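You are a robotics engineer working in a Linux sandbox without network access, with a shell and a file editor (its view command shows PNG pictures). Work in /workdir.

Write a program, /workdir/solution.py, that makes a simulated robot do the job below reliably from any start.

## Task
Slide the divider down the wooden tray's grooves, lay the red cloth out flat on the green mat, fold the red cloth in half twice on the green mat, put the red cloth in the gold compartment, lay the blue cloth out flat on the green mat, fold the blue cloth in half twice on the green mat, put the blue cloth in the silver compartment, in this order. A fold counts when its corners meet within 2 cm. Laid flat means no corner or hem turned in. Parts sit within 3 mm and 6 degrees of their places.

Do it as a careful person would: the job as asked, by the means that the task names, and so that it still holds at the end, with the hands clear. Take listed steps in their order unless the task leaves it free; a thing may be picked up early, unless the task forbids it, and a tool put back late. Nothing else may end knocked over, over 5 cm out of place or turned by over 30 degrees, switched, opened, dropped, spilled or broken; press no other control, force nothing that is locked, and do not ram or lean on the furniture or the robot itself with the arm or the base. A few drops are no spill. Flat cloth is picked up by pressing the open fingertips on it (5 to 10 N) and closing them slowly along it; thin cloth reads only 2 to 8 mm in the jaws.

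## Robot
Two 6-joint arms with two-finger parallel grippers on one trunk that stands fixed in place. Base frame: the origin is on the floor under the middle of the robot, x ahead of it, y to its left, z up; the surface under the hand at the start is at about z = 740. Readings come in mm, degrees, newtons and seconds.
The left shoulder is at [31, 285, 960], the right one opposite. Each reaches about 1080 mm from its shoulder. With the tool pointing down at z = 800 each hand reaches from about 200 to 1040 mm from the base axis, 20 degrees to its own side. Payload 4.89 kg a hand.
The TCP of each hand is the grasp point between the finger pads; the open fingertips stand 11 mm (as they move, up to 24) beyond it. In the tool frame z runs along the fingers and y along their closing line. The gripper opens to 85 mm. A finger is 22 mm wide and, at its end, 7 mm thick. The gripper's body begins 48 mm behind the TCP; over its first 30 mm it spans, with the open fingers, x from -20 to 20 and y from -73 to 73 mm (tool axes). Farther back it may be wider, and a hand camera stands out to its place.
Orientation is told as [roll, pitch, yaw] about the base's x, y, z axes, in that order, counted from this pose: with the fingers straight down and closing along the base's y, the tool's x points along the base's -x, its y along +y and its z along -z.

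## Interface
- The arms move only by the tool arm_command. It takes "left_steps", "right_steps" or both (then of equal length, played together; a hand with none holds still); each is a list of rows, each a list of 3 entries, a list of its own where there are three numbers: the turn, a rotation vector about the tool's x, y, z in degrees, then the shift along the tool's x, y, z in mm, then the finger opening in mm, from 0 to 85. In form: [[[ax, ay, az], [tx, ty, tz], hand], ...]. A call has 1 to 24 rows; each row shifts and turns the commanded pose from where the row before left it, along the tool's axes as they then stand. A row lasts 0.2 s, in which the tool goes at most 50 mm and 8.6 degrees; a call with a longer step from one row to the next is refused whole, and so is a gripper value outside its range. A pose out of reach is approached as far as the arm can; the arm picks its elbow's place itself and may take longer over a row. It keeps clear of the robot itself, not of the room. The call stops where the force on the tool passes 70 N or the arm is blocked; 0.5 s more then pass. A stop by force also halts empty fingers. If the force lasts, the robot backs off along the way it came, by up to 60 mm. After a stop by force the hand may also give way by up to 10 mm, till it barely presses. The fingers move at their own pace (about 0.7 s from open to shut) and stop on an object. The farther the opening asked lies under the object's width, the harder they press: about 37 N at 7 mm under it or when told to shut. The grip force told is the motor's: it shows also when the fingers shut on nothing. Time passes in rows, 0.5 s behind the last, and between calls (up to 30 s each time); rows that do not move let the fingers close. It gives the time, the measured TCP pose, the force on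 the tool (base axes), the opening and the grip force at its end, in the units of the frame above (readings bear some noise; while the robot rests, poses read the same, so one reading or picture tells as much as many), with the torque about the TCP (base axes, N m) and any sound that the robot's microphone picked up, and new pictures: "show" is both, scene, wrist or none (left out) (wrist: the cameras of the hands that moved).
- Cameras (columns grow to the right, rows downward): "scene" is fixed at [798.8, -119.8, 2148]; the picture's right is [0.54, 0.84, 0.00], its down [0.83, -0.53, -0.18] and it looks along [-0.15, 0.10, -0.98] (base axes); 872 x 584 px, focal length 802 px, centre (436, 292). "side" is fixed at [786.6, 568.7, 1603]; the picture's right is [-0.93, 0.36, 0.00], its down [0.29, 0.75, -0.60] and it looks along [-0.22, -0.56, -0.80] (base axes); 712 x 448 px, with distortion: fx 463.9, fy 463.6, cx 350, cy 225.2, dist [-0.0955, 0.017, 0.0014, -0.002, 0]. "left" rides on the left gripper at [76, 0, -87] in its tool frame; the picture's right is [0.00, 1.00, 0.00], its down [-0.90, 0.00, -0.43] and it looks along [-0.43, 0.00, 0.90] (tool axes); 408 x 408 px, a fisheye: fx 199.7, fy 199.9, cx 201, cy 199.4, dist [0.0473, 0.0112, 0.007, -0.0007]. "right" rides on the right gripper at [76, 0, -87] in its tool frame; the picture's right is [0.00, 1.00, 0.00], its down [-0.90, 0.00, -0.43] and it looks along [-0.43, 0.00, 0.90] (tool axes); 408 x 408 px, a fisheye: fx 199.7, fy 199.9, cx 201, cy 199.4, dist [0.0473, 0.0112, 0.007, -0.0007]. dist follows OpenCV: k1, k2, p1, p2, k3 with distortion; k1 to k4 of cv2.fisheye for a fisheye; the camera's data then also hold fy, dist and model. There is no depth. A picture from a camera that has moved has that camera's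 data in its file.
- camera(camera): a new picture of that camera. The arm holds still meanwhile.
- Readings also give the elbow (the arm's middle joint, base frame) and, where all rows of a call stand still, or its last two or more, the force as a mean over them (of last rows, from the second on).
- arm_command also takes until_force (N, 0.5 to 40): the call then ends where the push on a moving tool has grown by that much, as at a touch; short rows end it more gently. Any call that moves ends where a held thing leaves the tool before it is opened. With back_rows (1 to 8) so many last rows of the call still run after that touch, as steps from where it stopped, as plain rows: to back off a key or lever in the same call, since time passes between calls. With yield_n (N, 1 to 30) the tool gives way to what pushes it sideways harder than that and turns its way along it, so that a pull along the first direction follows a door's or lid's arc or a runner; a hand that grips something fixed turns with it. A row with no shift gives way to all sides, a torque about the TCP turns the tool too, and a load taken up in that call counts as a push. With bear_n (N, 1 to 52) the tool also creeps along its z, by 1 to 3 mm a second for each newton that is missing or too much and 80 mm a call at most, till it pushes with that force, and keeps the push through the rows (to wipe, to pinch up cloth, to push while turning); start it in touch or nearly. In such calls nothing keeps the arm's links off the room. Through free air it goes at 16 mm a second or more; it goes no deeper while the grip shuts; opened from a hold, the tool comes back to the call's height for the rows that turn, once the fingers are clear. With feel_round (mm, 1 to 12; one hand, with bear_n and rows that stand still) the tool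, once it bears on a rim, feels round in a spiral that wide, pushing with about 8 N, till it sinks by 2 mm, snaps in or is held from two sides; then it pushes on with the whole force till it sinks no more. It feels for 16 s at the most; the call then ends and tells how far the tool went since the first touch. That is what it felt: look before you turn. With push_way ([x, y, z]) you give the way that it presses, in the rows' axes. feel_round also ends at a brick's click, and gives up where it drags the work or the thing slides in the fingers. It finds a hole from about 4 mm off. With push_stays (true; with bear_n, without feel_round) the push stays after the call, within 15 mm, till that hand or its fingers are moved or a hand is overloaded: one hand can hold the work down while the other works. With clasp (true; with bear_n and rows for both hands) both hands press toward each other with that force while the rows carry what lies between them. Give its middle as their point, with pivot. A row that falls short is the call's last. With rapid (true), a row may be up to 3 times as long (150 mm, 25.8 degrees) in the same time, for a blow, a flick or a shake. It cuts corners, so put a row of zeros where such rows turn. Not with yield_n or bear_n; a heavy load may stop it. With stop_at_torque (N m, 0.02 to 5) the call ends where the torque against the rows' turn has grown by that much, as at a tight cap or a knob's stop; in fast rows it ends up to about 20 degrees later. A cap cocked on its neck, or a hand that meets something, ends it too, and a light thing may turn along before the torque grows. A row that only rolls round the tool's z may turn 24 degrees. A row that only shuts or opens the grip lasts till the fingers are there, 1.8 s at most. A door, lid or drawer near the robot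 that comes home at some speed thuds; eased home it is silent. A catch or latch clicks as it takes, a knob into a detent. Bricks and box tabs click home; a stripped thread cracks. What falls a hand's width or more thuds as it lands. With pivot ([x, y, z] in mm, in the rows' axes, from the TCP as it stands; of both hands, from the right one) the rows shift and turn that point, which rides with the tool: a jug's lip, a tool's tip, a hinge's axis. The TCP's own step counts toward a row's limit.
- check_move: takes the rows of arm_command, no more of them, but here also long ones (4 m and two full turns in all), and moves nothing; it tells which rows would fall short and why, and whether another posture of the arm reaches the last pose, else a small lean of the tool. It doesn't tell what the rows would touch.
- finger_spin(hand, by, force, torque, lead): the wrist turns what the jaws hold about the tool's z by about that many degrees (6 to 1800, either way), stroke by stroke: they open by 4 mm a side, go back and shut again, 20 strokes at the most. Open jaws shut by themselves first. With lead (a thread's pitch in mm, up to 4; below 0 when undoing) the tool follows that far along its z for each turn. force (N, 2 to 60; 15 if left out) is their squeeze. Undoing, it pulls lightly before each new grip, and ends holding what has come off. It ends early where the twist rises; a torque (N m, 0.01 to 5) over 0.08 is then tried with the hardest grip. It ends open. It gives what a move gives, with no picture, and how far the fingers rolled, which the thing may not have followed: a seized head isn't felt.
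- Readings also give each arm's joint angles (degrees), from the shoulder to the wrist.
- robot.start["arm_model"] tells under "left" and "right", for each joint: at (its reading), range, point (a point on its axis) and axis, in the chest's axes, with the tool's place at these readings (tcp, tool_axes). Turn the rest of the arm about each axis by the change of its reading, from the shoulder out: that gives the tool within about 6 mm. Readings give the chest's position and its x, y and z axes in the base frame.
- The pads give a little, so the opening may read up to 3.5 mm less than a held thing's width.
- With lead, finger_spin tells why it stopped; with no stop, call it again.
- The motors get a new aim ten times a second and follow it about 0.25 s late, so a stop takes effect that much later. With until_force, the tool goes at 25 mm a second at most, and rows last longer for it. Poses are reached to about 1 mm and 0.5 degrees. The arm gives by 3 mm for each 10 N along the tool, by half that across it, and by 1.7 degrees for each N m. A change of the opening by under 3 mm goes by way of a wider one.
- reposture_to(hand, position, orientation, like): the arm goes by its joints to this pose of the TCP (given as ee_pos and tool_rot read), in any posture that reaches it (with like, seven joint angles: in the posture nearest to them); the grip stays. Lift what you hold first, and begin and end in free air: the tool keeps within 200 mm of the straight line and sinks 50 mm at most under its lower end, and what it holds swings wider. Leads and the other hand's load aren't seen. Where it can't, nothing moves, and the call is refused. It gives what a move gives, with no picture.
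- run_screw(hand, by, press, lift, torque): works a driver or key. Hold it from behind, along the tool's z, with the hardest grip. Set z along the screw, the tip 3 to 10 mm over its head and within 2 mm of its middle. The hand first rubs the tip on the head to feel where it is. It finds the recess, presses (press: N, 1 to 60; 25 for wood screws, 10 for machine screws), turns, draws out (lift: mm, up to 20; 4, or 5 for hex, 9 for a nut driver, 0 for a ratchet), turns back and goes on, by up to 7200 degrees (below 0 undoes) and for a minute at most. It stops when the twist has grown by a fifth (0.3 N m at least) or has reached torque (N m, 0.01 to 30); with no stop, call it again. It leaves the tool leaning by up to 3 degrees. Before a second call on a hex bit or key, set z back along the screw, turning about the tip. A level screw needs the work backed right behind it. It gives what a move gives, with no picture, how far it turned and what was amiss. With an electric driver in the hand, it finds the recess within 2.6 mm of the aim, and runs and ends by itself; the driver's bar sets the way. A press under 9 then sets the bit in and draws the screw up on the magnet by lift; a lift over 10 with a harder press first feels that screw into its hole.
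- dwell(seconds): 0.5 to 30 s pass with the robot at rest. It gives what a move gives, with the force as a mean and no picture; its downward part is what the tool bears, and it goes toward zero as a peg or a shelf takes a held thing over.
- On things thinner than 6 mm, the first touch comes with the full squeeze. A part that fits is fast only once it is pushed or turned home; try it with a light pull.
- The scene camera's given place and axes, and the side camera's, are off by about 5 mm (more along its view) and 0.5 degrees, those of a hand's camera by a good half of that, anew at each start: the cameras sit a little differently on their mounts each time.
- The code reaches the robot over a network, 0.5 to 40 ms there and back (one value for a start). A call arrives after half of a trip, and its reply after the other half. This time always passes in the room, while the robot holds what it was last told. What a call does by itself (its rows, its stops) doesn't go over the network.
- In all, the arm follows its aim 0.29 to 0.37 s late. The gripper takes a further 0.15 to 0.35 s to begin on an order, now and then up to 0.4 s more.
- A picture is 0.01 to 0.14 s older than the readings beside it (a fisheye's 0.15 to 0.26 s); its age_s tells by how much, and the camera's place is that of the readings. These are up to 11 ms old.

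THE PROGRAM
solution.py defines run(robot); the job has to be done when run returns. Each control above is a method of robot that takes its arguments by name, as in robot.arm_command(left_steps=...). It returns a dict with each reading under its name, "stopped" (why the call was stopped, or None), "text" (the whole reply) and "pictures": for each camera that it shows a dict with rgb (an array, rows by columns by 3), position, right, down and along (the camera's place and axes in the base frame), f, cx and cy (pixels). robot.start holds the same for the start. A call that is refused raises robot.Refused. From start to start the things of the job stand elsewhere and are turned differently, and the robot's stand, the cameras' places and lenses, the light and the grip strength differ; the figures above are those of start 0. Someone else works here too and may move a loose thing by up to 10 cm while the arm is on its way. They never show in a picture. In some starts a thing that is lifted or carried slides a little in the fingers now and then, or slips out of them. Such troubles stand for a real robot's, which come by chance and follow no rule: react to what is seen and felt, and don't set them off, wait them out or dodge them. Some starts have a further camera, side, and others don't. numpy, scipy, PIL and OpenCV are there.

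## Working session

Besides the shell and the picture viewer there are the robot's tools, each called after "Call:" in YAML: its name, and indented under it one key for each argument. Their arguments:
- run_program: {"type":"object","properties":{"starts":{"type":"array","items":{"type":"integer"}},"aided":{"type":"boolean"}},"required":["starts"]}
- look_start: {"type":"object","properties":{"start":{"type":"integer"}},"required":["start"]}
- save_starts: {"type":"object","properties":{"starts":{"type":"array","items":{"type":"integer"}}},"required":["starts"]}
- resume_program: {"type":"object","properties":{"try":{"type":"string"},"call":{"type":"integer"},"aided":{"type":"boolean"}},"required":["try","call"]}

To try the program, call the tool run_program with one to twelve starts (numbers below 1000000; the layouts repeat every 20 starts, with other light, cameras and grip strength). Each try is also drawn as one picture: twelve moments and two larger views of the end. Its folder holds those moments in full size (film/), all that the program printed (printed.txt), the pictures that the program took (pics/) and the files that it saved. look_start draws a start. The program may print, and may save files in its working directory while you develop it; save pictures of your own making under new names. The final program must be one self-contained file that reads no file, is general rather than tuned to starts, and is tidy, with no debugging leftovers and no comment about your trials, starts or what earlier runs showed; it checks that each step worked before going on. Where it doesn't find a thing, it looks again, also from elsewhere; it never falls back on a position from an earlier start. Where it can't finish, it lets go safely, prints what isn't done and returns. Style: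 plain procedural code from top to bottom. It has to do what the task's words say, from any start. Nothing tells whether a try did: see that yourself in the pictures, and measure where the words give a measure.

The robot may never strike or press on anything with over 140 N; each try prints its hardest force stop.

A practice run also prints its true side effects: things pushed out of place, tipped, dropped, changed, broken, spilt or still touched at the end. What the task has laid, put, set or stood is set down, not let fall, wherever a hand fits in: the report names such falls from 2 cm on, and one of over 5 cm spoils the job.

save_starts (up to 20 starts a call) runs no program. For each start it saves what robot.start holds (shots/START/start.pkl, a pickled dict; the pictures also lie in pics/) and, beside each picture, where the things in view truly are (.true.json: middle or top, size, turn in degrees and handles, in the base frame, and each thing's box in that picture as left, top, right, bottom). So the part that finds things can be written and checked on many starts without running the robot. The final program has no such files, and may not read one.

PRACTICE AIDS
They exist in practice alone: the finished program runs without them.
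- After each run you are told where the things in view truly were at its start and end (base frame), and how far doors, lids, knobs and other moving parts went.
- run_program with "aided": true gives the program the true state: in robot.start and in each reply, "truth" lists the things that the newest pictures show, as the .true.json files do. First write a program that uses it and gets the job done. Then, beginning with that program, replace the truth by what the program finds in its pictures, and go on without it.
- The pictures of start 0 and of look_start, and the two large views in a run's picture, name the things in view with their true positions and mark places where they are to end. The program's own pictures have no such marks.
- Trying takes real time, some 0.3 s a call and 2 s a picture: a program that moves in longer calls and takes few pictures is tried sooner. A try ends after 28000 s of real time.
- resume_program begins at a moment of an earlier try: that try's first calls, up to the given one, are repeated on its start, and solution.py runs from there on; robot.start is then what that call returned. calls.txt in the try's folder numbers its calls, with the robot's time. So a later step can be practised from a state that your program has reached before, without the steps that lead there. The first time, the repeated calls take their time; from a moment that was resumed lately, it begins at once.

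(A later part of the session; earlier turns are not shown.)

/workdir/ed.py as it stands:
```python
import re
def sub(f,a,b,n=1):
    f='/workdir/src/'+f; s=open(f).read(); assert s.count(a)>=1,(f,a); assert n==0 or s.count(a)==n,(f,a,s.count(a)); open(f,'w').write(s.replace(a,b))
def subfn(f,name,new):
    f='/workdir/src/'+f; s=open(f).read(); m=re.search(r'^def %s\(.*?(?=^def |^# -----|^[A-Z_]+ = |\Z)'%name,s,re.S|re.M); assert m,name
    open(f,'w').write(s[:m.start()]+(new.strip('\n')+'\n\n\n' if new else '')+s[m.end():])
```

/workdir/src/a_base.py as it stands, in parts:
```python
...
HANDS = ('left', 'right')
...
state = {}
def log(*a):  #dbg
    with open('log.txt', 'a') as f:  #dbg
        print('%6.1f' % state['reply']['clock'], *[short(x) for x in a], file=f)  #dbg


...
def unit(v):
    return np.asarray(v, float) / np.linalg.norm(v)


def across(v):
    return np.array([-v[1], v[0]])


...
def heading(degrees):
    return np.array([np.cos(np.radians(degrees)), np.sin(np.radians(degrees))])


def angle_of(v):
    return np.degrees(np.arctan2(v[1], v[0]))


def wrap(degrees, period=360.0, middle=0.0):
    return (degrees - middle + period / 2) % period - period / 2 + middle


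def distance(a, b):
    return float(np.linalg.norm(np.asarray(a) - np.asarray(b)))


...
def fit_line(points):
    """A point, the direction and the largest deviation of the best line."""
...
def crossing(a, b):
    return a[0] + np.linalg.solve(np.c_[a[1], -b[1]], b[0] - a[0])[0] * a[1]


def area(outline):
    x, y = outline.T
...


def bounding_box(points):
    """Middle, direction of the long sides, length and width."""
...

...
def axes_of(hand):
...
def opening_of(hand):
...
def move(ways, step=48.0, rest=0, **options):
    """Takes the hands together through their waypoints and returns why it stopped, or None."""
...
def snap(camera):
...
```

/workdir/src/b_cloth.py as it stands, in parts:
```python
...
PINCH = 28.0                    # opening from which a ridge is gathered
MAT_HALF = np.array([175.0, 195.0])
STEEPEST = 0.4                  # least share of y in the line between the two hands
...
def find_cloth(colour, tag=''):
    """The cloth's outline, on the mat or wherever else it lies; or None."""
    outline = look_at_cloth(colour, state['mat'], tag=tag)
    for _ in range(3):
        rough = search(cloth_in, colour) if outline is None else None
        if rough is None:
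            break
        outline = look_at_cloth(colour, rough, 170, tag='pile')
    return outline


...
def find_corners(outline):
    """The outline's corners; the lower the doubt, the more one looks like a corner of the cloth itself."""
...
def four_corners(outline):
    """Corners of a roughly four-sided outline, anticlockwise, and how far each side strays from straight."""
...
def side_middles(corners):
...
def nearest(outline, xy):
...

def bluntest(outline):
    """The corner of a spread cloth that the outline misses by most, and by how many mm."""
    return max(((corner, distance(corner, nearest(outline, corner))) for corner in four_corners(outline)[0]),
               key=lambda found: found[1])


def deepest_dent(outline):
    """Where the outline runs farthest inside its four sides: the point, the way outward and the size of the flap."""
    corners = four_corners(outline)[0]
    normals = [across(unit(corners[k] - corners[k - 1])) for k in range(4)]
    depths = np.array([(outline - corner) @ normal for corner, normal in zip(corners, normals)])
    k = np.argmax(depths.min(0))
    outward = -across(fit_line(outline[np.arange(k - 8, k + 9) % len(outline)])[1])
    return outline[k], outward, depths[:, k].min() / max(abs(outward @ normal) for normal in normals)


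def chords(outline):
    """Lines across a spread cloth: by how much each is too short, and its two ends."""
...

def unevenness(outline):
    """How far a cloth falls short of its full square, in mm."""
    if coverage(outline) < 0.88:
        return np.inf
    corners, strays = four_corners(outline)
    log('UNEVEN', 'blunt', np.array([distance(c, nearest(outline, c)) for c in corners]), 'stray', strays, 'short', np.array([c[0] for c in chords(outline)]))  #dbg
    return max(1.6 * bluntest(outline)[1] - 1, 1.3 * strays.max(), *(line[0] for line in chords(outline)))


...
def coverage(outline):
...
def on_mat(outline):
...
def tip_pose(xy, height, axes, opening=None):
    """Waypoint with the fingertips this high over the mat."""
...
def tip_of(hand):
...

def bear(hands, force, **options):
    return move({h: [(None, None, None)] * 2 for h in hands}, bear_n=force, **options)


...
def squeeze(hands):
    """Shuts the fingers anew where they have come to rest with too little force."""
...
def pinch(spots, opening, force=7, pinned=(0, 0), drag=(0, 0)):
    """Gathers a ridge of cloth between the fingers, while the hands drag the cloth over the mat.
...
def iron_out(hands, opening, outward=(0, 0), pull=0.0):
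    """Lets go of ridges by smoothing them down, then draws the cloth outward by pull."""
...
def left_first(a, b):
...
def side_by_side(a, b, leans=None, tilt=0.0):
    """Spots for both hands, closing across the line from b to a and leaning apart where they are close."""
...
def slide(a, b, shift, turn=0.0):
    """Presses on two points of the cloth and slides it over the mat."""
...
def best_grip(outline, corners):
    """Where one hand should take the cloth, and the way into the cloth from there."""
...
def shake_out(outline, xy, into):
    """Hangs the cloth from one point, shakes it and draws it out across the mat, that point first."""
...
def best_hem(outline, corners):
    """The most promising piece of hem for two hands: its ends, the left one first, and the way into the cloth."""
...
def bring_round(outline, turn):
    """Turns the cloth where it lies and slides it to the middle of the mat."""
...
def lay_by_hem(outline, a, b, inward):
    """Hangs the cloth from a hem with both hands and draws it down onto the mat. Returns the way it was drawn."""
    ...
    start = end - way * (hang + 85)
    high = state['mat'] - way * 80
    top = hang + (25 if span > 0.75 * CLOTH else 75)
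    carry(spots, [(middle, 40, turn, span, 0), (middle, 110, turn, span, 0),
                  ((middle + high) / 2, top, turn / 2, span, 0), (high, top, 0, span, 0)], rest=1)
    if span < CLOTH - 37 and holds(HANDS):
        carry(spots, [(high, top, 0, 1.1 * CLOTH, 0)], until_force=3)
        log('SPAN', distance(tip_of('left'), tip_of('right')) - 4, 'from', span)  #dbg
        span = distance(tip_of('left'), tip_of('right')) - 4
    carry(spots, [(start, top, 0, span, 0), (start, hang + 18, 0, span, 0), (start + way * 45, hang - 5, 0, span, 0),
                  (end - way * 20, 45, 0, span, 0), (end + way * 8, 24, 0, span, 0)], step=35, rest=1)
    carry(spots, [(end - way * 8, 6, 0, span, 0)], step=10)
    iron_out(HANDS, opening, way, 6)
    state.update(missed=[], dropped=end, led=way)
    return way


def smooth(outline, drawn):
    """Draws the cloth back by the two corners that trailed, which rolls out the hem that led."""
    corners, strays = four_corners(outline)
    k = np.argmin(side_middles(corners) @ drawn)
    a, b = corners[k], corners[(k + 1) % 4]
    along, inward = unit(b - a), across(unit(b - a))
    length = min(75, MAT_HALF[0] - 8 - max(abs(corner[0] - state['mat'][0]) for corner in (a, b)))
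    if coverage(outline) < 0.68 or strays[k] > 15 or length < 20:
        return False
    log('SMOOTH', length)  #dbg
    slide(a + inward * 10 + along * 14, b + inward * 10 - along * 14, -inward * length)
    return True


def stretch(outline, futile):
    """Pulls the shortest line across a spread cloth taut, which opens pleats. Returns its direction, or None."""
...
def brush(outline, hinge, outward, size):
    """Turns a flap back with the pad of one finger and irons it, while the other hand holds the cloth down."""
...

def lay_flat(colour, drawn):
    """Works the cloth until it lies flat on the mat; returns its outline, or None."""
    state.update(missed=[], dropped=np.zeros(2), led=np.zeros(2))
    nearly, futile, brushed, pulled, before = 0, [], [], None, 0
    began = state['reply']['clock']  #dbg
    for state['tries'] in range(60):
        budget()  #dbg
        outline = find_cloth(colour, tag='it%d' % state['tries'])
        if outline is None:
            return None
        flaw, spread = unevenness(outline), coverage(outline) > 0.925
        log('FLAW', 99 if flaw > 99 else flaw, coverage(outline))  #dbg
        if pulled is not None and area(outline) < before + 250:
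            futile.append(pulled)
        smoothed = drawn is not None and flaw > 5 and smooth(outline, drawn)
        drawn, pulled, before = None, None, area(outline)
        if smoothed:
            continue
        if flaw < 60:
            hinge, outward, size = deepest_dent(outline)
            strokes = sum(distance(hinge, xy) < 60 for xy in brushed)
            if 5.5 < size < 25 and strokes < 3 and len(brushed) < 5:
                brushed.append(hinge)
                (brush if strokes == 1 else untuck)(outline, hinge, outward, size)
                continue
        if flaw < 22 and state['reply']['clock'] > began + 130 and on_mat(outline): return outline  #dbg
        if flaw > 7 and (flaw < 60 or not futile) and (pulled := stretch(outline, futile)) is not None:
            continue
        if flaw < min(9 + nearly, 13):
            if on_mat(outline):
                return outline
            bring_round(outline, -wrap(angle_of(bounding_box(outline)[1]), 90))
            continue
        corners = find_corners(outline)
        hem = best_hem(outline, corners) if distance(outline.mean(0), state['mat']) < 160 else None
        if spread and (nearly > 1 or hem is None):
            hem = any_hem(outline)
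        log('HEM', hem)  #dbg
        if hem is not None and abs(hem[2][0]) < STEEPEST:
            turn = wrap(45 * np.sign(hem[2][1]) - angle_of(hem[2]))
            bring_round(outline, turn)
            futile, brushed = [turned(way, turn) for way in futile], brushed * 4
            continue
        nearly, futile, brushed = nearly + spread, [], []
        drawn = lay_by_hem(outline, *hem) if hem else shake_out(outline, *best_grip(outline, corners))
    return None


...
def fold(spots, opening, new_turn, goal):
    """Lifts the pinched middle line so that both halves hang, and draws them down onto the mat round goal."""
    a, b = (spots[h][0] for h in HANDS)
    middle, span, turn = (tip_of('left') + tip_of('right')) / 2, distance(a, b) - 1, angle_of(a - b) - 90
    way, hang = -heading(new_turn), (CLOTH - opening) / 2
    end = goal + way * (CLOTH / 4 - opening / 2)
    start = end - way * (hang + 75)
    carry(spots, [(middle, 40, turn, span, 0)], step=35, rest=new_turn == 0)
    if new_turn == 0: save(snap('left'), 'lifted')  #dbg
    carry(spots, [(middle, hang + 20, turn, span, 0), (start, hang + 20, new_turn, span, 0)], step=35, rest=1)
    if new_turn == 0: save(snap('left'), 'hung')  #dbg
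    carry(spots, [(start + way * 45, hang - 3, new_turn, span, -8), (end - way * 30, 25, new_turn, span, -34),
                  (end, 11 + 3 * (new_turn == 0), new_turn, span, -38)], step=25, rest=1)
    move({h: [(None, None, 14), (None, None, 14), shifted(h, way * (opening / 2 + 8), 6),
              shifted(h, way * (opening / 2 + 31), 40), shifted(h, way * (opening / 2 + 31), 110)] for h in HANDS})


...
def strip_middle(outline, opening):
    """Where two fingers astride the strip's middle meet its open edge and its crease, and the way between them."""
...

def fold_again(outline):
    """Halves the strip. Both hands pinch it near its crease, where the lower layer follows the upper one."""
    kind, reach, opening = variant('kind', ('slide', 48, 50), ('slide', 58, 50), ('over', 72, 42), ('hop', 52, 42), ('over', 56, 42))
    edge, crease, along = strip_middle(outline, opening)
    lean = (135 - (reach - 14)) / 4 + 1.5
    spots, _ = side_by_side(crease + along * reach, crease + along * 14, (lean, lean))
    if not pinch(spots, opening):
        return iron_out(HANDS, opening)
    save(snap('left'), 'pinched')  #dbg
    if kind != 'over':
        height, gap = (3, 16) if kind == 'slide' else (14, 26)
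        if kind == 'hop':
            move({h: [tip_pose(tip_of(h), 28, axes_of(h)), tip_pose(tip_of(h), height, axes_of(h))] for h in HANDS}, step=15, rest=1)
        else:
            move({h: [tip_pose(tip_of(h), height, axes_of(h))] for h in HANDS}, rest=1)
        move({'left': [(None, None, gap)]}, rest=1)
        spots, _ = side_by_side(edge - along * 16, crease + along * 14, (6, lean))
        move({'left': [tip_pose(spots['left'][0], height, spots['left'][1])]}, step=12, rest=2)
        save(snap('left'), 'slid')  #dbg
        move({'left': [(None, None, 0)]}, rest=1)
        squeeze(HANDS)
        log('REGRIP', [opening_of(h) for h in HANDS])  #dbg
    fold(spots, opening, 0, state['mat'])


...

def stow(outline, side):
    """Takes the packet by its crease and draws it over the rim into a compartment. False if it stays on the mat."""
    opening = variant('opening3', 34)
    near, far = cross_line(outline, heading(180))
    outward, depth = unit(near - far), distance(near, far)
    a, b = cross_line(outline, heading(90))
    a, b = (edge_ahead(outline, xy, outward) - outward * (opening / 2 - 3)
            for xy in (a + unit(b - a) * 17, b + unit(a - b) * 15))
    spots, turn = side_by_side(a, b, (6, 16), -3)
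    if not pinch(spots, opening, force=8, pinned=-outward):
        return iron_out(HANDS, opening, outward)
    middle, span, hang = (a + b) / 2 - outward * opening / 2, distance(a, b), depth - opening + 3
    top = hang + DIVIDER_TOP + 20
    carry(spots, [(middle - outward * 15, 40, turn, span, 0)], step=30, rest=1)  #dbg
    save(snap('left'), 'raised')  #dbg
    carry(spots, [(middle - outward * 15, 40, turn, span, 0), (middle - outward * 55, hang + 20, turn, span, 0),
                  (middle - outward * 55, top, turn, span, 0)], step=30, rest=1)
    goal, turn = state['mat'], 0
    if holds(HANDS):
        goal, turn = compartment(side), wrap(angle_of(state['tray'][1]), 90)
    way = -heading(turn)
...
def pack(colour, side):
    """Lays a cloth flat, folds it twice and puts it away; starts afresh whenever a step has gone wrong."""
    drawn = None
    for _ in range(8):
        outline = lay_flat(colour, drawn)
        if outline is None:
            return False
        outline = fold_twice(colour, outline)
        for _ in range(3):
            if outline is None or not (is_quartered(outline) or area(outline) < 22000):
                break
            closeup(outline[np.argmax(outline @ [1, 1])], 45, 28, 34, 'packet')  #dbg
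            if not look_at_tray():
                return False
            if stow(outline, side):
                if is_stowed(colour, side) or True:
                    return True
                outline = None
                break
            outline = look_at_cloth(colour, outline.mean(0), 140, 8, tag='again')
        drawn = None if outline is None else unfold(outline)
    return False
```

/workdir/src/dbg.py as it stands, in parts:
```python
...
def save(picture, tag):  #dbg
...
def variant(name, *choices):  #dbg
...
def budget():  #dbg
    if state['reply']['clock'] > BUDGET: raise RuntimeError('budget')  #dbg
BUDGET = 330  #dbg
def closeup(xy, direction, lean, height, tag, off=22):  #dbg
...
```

View /workdir/pics/a.png

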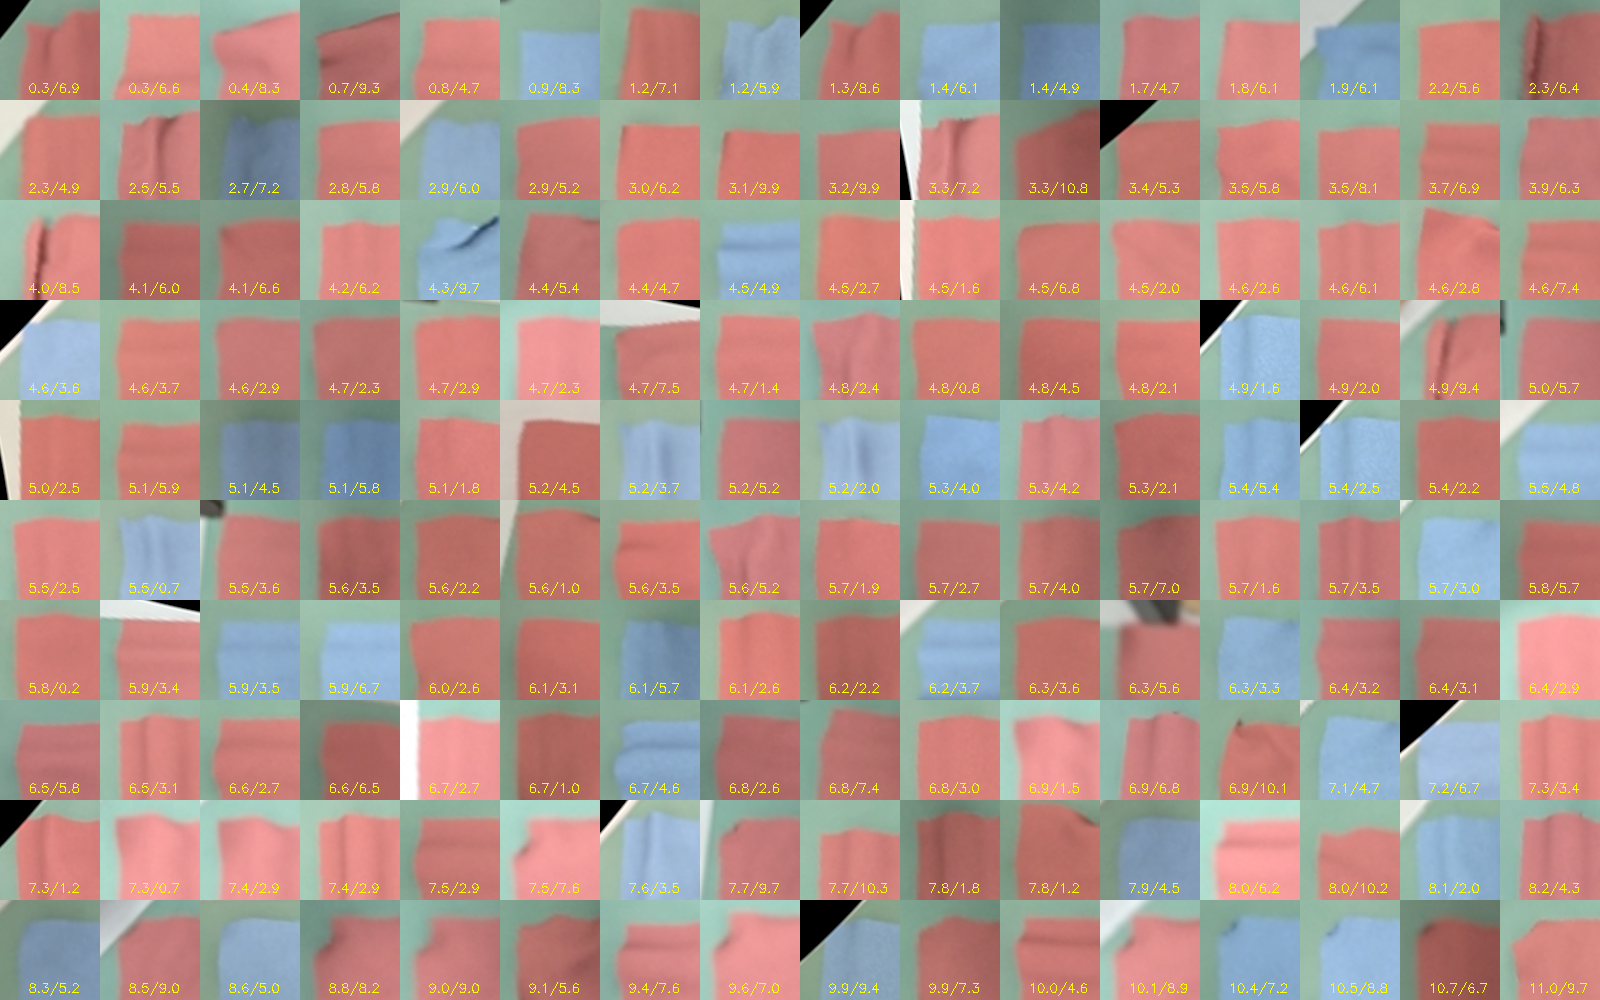

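```bash
cd /workdir; cp src/b_cloth.py src/b_cloth_025.py; cat > p26.py <<'EOF'
from ed import sub, subfn
F='b_cloth.py'
subfn(F,'untuck','')
subfn(F,'bluntest','''
def bluntness(outline, corner):
    """By how many mm the outline misses a corner of its four sides, and also that of the hems next to it."""
    k = np.argmin(np.linalg.norm(outline - corner, axis=1))
    gap = distance(outline[k], corner)
    run = np.arange(30) + int(max(16, 1.5 * gap + 6))
    a, b = (fit_line(outline[(k + sign * run) % len(outline)]) for sign in (-1, 1))
    if abs(a[1] @ b[1]) > 0.8:
        return gap
    return min(gap, distance(crossing(a, b), nearest(outline, crossing(a, b))))
''')
subfn(F,'deepest_dent','''
def find_flap(outline):
    """A corner or hem that is turned in: a point of its hinge, the way outward and its size; or None."""
    corners = four_corners(outline)[0]
    normals = [across(unit(corners[k] - corners[k - 1])) for k in range(4)]
    depths = np.array([(outline - corner) @ normal for corner, normal in zip(corners, normals)])
    k = np.argmax(depths.min(0))
    outward = -across(fit_line(outline[np.arange(k - 8, k + 9) % len(outline)])[1])
    size = depths[:, k].min() / max(abs(outward @ normal) for normal in normals)
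    log('DENT', size, np.array([bluntness(outline, corner) for corner in corners]))  #dbg
    if size > 8.5 or max(bluntness(outline, corner) for corner in corners) > 6.6:
        return outline[k], outward, size
    return None
''')
subfn(F,'unevenness','''
def unevenness(outline):
    """How far a cloth falls short of its full square, in mm."""
    if coverage(outline) < 0.88:
        return np.inf
    log('UNEVEN', 'stray', four_corners(outline)[1], 'short', np.array([c[0] for c in chords(outline)]))  #dbg
    return max(1.3 * four_corners(outline)[1].max(), *(line[0] for line in chords(outline)))
''')
subfn(F,'any_hem','''
def hem_towards(outline, way):
    """The side of a spread cloth that faces this way: its ends, the left one first, and the way into the cloth."""
    corners = four_corners(outline)[0]
    k = np.argmax(side_middles(corners) @ way)
    a, b = corners[k], corners[(k + 1) % 4]
    return (*left_first(a, b), across(unit(b - a)))


def next_hem(outline, corners, flap, attempt):
    """The hem by which a spread cloth is laid anew; now and then None, for a fresh start from one corner."""
    if attempt % 6 == 5:
        return None
    if flap is not None:
        sense = np.sign(flap[0][0] - outline.mean(0)[0]) * (-1 if attempt % 3 == (flap[2] < 14) else 1)
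        return hem_towards(outline, heading(0) * sense)
    hem = best_hem(outline, corners) if attempt < 2 else None
    return hem or hem_towards(outline, heading(180 * state['dice'].integers(2) + state['dice'].uniform(-55, 55)))
''')
subfn(F,'lay_flat','''
def lay_flat(colour, drawn):
    """Works the cloth until it lies flat on the mat; returns its outline, or None."""
    state.update(missed=[], dropped=np.zeros(2), led=np.zeros(2))
    attempt, futile, brushed, pulled, before = 0, [], [], None, 0
    for state['tries'] in range(90):
        budget()  #dbg
        outline = find_cloth(colour, tag='it%d' % state['tries'])
        if outline is None:
            return None
        flaw = unevenness(outline)
        flap = find_flap(outline) if flaw < 60 else None
        log('FLAW', 99 if flaw > 99 else flaw, coverage(outline))  #dbg
        if pulled is not None and area(outline) < before + (250 if flaw < 60 else 1200):
            futile.append(pulled)
        smoothed = drawn is not None and flaw > 5 and smooth(outline, drawn)
        drawn, pulled, before = None, None, area(outline)
        if smoothed:
            continue
        if flaw > 7 and (flaw < 60 or not futile) and (pulled := stretch(outline, futile)) is not None:
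            continue
        if flap and flap[2] < 25 and len(brushed) < 3 and all(distance(flap[0], xy) > 50 for xy in brushed):
            brushed.append(flap[0])
            brush(outline, *flap)
            continue
        if flaw < min(9 + attempt, 13) and flap is None:
            if on_mat(outline):
                return outline
            bring_round(outline, -wrap(angle_of(bounding_box(outline)[1]), 90))
            futile = []
            continue
        corners = find_corners(outline)
        spread = coverage(outline) > 0.925
        hem = next_hem(outline, corners, flap, attempt) if spread else best_hem(outline, corners)
        if distance(outline.mean(0), state['mat']) > 160:
            hem = None
        log('HEM', hem)  #dbg
        if hem is not None and abs(hem[2][0]) < STEEPEST:
            turn = wrap(45 * np.sign(hem[2][1]) - angle_of(hem[2]))
            bring_round(outline, turn)
            futile, brushed = [heading(0), heading(45), heading(90), heading(135)], [np.zeros(2)] * 3
            continue
        attempt, futile, brushed = attempt + spread, [], []
        drawn = lay_by_hem(outline, *hem) if hem else shake_out(outline, *best_grip(outline, corners))
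    return None
''')
sub(F,'''    slide(a + inward * 10 + along * 14, b + inward * 10 - along * 14, -inward * length)
''','''    a, b = (corner + inward * 10 + way * (14 + 2.5 * max(0, distance(corner, nearest(outline, corner)) - 4))
            for corner, way in ((a, along), (b, -along)))
    slide(a, b, -inward * length)
''')
sub(F,'''strays[k] > 15 or length < 20:''','''strays[k] > 15 or length < 20 or distance(a, b) < 190:''')
subfn(F,'fold_again','''
def fold_again(outline):
    """Halves the strip. Both hands pinch it near its crease, where the lower layer follows the upper one."""
    kind, reach, opening = variant('kind', ('over', 86, 42), ('hop', 70, 42), ('over', 78, 36), ('hop', 70, 42))
    edge, crease, along = strip_middle(outline, opening)
    lean = (135 - (reach - 14)) / 4 + 1.5
    spots, _ = side_by_side(crease + along * reach, crease + along * 14, (lean, lean))
    if not pinch(spots, opening):
        return iron_out(HANDS, opening)
    save(snap('left'), 'pinched')  #dbg
    if kind == 'hop':
        move({h: [tip_pose(tip_of(h), height, axes_of(h)) for height in (30, 13)] for h in HANDS}, step=15, rest=1)
        spots, _ = side_by_side(edge - along * 18, crease + along * 14, (6, lean))
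        for _ in range(2):
            move({'left': [(None, None, 28)]}, rest=1)
            move({'left': [tip_pose(spots['left'][0], 13, spots['left'][1])]}, step=12, rest=2)
            save(snap('left'), 'slid')  #dbg
            move({'left': [(None, None, 0)]}, rest=1)
            log('REGRIP', [opening_of(h) for h in HANDS])  #dbg
            if opening_of('left') < CROSSWISE:
                break
        squeeze(HANDS)
    fold(spots, opening, 0, state['mat'])
''')
sub(F,'''MAT_HALF =''','''CROSSWISE = 3.8                 # a wider reading means that cloth stands crosswise in the jaws
MAT_HALF =''')
sub(F,'''    middle, span, turn = (tip_of('left') + tip_of('right')) / 2, distance(a, b) - 1, angle_of(a - b) - 90
''','''    middle, span, turn = (tip_of('left') + tip_of('right')) / 2, hands_apart() - 1, angle_of(a - b) - 90
''')
sub(F,'''def bear(hands''','''def hands_apart():
    return distance(tip_of('left'), tip_of('right'))


def bear(hands''')
sub(F,'''        span = distance(tip_of('left'), tip_of('right')) - 4''','''        span = hands_apart() - 4''')
sub(F,'''def stow(outline, side):''','''def stow(outline, side, attempt):''')
sub(F,'''    opening = variant('opening3', 34)
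''','''    opening = (34, 29, 39, 34)[attempt]
    log('STOW', attempt)  #dbg
''')
sub(F,'''    if not pinch(spots, opening, force=8, pinned=-outward):
        return iron_out(HANDS, opening, outward)
    middle, span, hang = (a + b) / 2 - outward * opening / 2, distance(a, b), depth - opening + 3
''','''    if (not pinch(spots, opening, force=8, pinned=-outward)
            or (attempt < 3 and max(opening_of(h) for h in HANDS) > CROSSWISE)):
        return iron_out(HANDS, opening, outward)
    middle, span, hang = (a + b) / 2 - outward * opening / 2, hands_apart() - 1, depth - opening + 3
''')
sub(F,'''        for _ in range(3):
            if outline is None or not (is_quartered''','''        for attempt in range(4):
            if outline is None or not (is_quartered''')
sub(F,'if stow(outline, side):','if stow(outline, side, attempt):')
sub(F,'''            closeup(outline[np.argmax(outline @ [1, 1])], 45, 28, 34, 'packet')  #dbg
''','')
sub('dbg.py','BUDGET = 330','BUDGET = 450')
EOF
python3 p26.py; rm p26.py; grep -n "bluntest\|deepest_dent\|any_hem" src/b_cloth.py
./build.sh c_tray.py b_cloth.py e13.py; R=runs/016_start6; SIDE=1 python3 mock.py 0 $R/v01.pkl $R/v02.pkl runs/024_start14/v10.pkl runs/024_start14/v11.pkl runs/024_start14/v11.pkl runs/024_start14/v11.pkl runs/024_start14/v11.pkl $R/v07.pkl $R/v07.pkl $R/v08.pkl $R/v09.pkl $R/v10.pkl $R/v11.pkl | grep -v ' move \|MOMENT' | sed -n 12,80p | cut -c1-170
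```

```text
built
  25.0 SEARCH cloth_in left 0 [551.1, -291.3]
  27.9 LOOK 2 pile area 12686.3 box [139.6, 136.4] mid [543.8, -292.2] top 800.0
  27.9 FLAW 99 0.197
  27.9 HEM None
  27.9 SHAKE [573.2, -238.2] 0
  34.8 PINCH [1.8] [40]
  51.2 LOOK 3 it1 area 60226.6 box [255.7, 248.1] mid [561.8, 20.0] top 800.0
  51.2 UNEVEN stray [5.7, 3.6, 10.8, 2.8] short [1.0, 1.0, 3.0, -1.0, 1.8, 8.7, 10.2, 7.7, 4.8, 7.3, 7.2]
  51.2 DENT 10.6 [3.8, 3.8, 11.3, 1.8]
  51.2 FLAW 14.0 0.934
  51.2 STRETCH 10.2 [681.5, 79.4] [441.0, 67.5]
  60.8 LOOK 4 it2 area 62239.8 box [255.3, 254.9] mid [631.6, 23.1] top 800.0
  60.8 UNEVEN stray [5.2, 1.7, 8.5, 3.4] short [-0.0, -1.0, 1.0, -2.1, 0.4, 2.9, 4.1, 2.8, 0.7, 1.2, 5.8]
  60.8 DENT 8.7 [3.8, 3.6, 9.6, 2.5]
  60.8 FLAW 11.1 0.965
  60.8 STRETCH 4.1 [754.4, 79.1] [507.5, 72.9]
  70.6 LOOK 5 it3 area 62239.8 box [255.3, 254.9] mid [631.6, 23.1] top 800.0
  70.6 UNEVEN stray [5.2, 1.7, 8.5, 3.4] short [-0.0, -1.0, 1.0, -2.1, 0.4, 2.9, 4.1, 2.8, 0.7, 1.2, 5.8]
  70.6 DENT 8.7 [3.8, 3.6, 9.6, 2.5]
  70.6 FLAW 11.1 0.965
  70.6 BRUSH right [748.3, -91.4] [0.801, -0.599] 8.7 [528.6, 123.0]
  85.0 LOOK 6 it4 area 62239.8 box [255.3, 254.9] mid [631.6, 23.1] top 800.0
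  85.0 UNEVEN stray [5.2, 1.7, 8.5, 3.4] short [-0.0, -1.0, 1.0, -2.1, 0.4, 2.9, 4.1, 2.8, 0.7, 1.2, 5.8]
  85.0 DENT 8.7 [3.8, 3.6, 9.6, 2.5]
  85.0 FLAW 11.1 0.965
  85.0 HEM [[755.7, 152.5], [755.4, -98.6], [-1.0, 0.001]]
  92.0 PINCH [1.8, 1.8] [40, 40]
  95.4 SPAN 275.4 from 216.2
 107.6 LOOK 7 it5 area 62239.8 box [255.3, 254.9] mid [631.6, 23.1] top 800.0
 107.6 UNEVEN stray [5.2, 1.7, 8.5, 3.4] short [-0.0, -1.0, 1.0, -2.1, 0.4, 2.9, 4.1, 2.8, 0.7, 1.2, 5.8]
 107.6 DENT 8.7 [3.8, 3.6, 9.6, 2.5]
 107.6 FLAW 11.1 0.965
 107.6 SMOOTH 57.7
 119.4 LOOK 8 it6 area 63664.7 box [257.6, 255.0] mid [599.9, 24.2] top 800.0
 119.4 UNEVEN stray [1.1, 1.2, 2.5, 3.5] short [-4.9, -0.6, -1.6, -2.4, -4.3, 1.8, -1.6, -0.9, -0.3, -1.3, 1.4]
 119.4 DENT 2.5 [0.4, 1.2, 2.7, 3.2]
 119.4 FLAW 4.6 0.987
 119.4 VARIANT shift1 3
 126.8 PINCH [1.8, 1.8] [40, 40]
 139.5 LOOK 9 once area 63188.7 box [256.5, 254.0] mid [599.7, 24.0] top 800.0
 139.5 MEASURES 250.6 252.2 stray [1.2, 1.5, 2.2, 3.3] blunt [0.1, 2.3, 2.8, 3.1] askew 2.3 sides [252.8, 251.4, 251.6, 249.9]
 139.5 MEASURES 250.6 252.2 stray [1.2, 1.5, 2.2, 3.3] blunt [0.1, 2.3, 2.8, 3.1] askew 2.3 sides [252.8, 251.4, 251.6, 249.9]
 140.6 LOOK 10 it0 area 33108.9 box [269.3, 131.5] mid [614.7, 22.2] top 800.0
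 140.6 FLAW 99 0.513
 140.6 HEM [[476.5, 62.9], [664.2, -115.1], [0.688, 0.726]]
 148.8 PINCH [1.8, 1.8] [40, 40]
 163.7 LOOK 11 it1 area 16815.9 box [134.6, 131.2] mid [623.1, 12.2] top 800.0
 163.7 FLAW 99 0.261
 163.7 HEM [[688.8, 75.9], [685.9, -40.0], [-1.0, 0.025]]
 170.7 PINCH [1.8, 1.8] [40, 40]
 174.5 SPAN 275.4 from 86.9
 187.1 LOOK 12 it2 area 17182.0 box [137.6, 132.4] mid [623.7, 12.6] top 800.0
 187.1 FLAW 99 0.266
 187.1 HEM [[557.2, 79.4], [557.6, -49.9], [1.0, 0.003]]
 194.1 PINCH [1.8, 1.8] [40, 40]
 197.5 SPAN 275.4 from 100.3
 210.1 LOOK 13 it3 top 800.0
 213.0 SEARCH cloth_in left 0 [551.1, -291.3]
 215.9 LOOK 14 pile area 11914.2 box [143.3, 124.8] mid [544.1, -296.7] top 800.0
 215.9 FLAW 99 0.185
 215.9 HEM None
 215.9 SHAKE [581.0, -336.0] 1.7999999523162842
 222.6 PINCH [1.8] [40]
 238.8 LOOK 15 it4 top 800.0
 241.7 SEARCH cloth_in left 0 [551.1, -291.3]
 244.6 LOOK 16 pile area 11914.2 box [143.3, 124.8] mid [544.1, -296.7] top 800.0
 244.6 FLAW 99 0.185
 244.6 HEM None
 244.6 SHAKE [567.4, -238.6] 1.7000000476837158
```

```bash
cd /workdir; ls; ls src; wc -l src/*.py solution.py; cat build.sh; cat src/dbg.py; cat src/e13.py
```

```text
T.py
__pycache__
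big.py
br.py
build.sh
ce.py
cr.py
cu.py
dev
dims.py
ed.py
f2.py
fl.py
fo.py
gg.py
gp.py
gs.py
hz.py
li.py
ls.py
lv.py
lw.py
mo.py
mock.py
mont.py
ms.py
nc.py
no.py
op.py
pc.py
pics
pk.py
pl.py
pp.py
pr.py
pv.py
pz.py
qv.py
reach.py
runs
seg.py
shots
sl.py
solution.py
sq.py
src
st.py
start0
summ.py
tb.py
tg.py
tr.py
vm.py
a_base.py
a_base_019.py
b_cloth.py
b_cloth_012.py
b_cloth_013.py
b_cloth_014.py
b_cloth_015.py
b_cloth_015pre.py
b_cloth_016.py
b_cloth_019.py
b_cloth_020.py
b_cloth_021.py
b_cloth_023.py
b_cloth_024.py
b_cloth_025.py
c_tray.py
c_tray_015.py
c_tray_019.py
dbg.py
e10.py
e13.py
e15.py
e17.py
e9.py
e_t.py
z_run.py
   361 src/a_base.py
   354 src/a_base_019.py
   746 src/b_cloth.py
   488 src/b_cloth_012.py
   558 src/b_cloth_013.py
   606 src/b_cloth_014.py
   548 src/b_cloth_015.py
   544 src/b_cloth_015pre.py
   556 src/b_cloth_016.py
   596 src/b_cloth_019.py
   628 src/b_cloth_020.py
   639 src/b_cloth_021.py
   662 src/b_cloth_023.py
   723 src/b_cloth_024.py
   733 src/b_cloth_025.py
   389 src/c_tray.py
   276 src/c_tray_015.py
   375 src/c_tray_019.py
    45 src/dbg.py
    19 src/e10.py
    28 src/e13.py
    29 src/e15.py
    24 src/e17.py
    33 src/e9.py
    20 src/e_t.py
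    29 src/z_run.py
  1569 solution.py
 11578 total
#!/bin/bash
cd /workdir/src && cat a_base.py dbg.py "$@" > ../solution.py && python3 -m py_compile ../solution.py && echo built
IDS = {(530.2, 182.0): 0, (530.0, 182.6): 1, (558.9, 203.3): 2, (680.9, 247.4): 3, (683.3, 234.6): 4, (526.0, 194.1): 5, (579.3, 181.5): 6, (397.5, 591.0): 7, (559.1, 234.7): 8, (583.7, 130.8): 9, (514.0, 223.3): 10, (542.5, 141.5): 11}  #dbg
def which(robot):  #dbg
    p = robot.start['left_ee_pos']  #dbg
    return IDS[min(IDS, key=lambda k: abs(k[0] - p[0]) + abs(k[1] - p[1]))]  #dbg
def truth(name):  #dbg
    return next((t for t in state['truth'] if t['name'] == name), None)  #dbg
def keep(picture, xy, colour, outline, tag, marks=()):  #dbg
    n = state['n'] = state.get('n', 0) + 1  #dbg
    t = truth(colour + ' cloth')  #dbg
    pickle.dump(dict(pic=picture, xy=xy, colour=colour, truth=t, tag=tag), open('v%02d.pkl' % n, 'wb'))  #dbg
    im = top_view(picture, xy, 280, 2)[:, :, ::-1].astype(np.uint8).copy()  #dbg
    for q in marks:  #dbg
        cv2.circle(im, tuple(int(v) for v in (q - xy + 280)[::-1]), 6, (0, 255, 255), 1)  #dbg
    cv2.putText(im, '%s %s' % (tag, '%.0f' % (t['top_z'] - 741) if t else ''), (100, 92), 0, 1.0, (0, 255, 255), 2)  #dbg
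    cv2.imwrite('v%02d.png' % n, im)  #dbg
    log('LOOK', n, tag, *(['area', area(outline), 'box', np.array(bounding_box(outline)[2:]), 'mid', bounding_box(outline)[0]] if outline is not None else []), *(['top', t['top_z']] if t else []))  #dbg
def film(hands, tag):  #dbg
    for h in hands:  #dbg
        pic = snap(h)  #dbg
        im = cv2.resize(pic['rgb'][140:270, 136:266, ::-1], (200, 200), interpolation=cv2.INTER_CUBIC)  #dbg
        im = (255 * (im / 255.0) ** 0.7).astype(np.uint8)  #dbg
        cv2.putText(im, '%s %s %.1f' % (h[0], tag, opening_of(h)), (2, 12), 0, 0.45, (0, 255, 255), 1)  #dbg
        n = state['c'] = state.get('c', 0) + 1  #dbg
        cv2.imwrite('c%02d_%s_%s.png' % (n, tag, h), im)  #dbg
def short(x):  #dbg
    if isinstance(x, (tuple, list)): return [short(y) for y in x]  #dbg
    return np.round(x, 3 if np.abs(x).max() <= 1 else 1).tolist() if isinstance(x, (np.ndarray, float, np.floating)) else x  #dbg
def save(picture, tag):  #dbg
    n = state['s'] = state.get('s', 0) + 1  #dbg
    pickle.dump(dict(pic=picture, z=state['z'], truth=state['truth']), open('s%02d_%s.pkl' % (n, tag), 'wb'))  #dbg
def variant(name, *choices):  #dbg
    if 'rng' not in state: state['rng'] = np.random.default_rng(int(abs(sum(state['robot'].start['left_ee_pos']) + sum(state['robot'].start['right_ee_pos'])) * 1000))  #dbg
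    c = choices[state['rng'].integers(len(choices))]  #dbg
    log('VARIANT', name, c)  #dbg
    return c  #dbg
def budget():  #dbg
    if state['reply']['clock'] > BUDGET: raise RuntimeError('budget')  #dbg
BUDGET = 450  #dbg
def closeup(xy, direction, lean, height, tag, off=22):  #dbg
    axes = tilted(across(heading(direction)), lean) @ down(direction - 180)  #dbg
    pose = tip_pose(xy + heading(direction) * off, height, axes, 85)  #dbg
    move({'left': [(pose[0] + [0, 0, 25], axes, 85), pose], 'right': [parked('right')] * 2}, rest=2)  #dbg
    n = state['q'] = state.get('q', 0) + 1  #dbg
    pickle.dump(dict(pic=snap('left'), xy=xy, direction=direction, lean=lean, look=state['n'], z=state['z']), open('q%03d_%s.pkl' % (n, tag), 'wb'))  #dbg
    move({'left': [shifted('left', z=30)]})  #dbg


def get_ready():
    """Finds the mat and the tray, and checks the hand cameras."""
    state['mat'] = search(mat_in)
    if state['mat'] is None:
        return False
    for hand in ('right', 'left'):
        calibrate(hand)
    feel_mat()
    return locate_tray()


def run(robot):
    begin(robot)
    steps = [('finding the mat and the tray', get_ready, ()),
             ('folding the red cloth and putting it in the gold compartment', pack, ('red', -1)),
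             ('folding the blue cloth and putting it in the silver compartment', pack, ('blue', 1))]
    try:
        while steps and steps[0][1](*steps[0][2]):
            steps.pop(0)
    except robot.Refused as refusal:
        print('The robot refused a move:', refusal)
    except Exception:  #dbg
        log(traceback.format_exc())  #dbg
    let_go()
    for name, _, _ in steps:
        print('Not done:', name)
```

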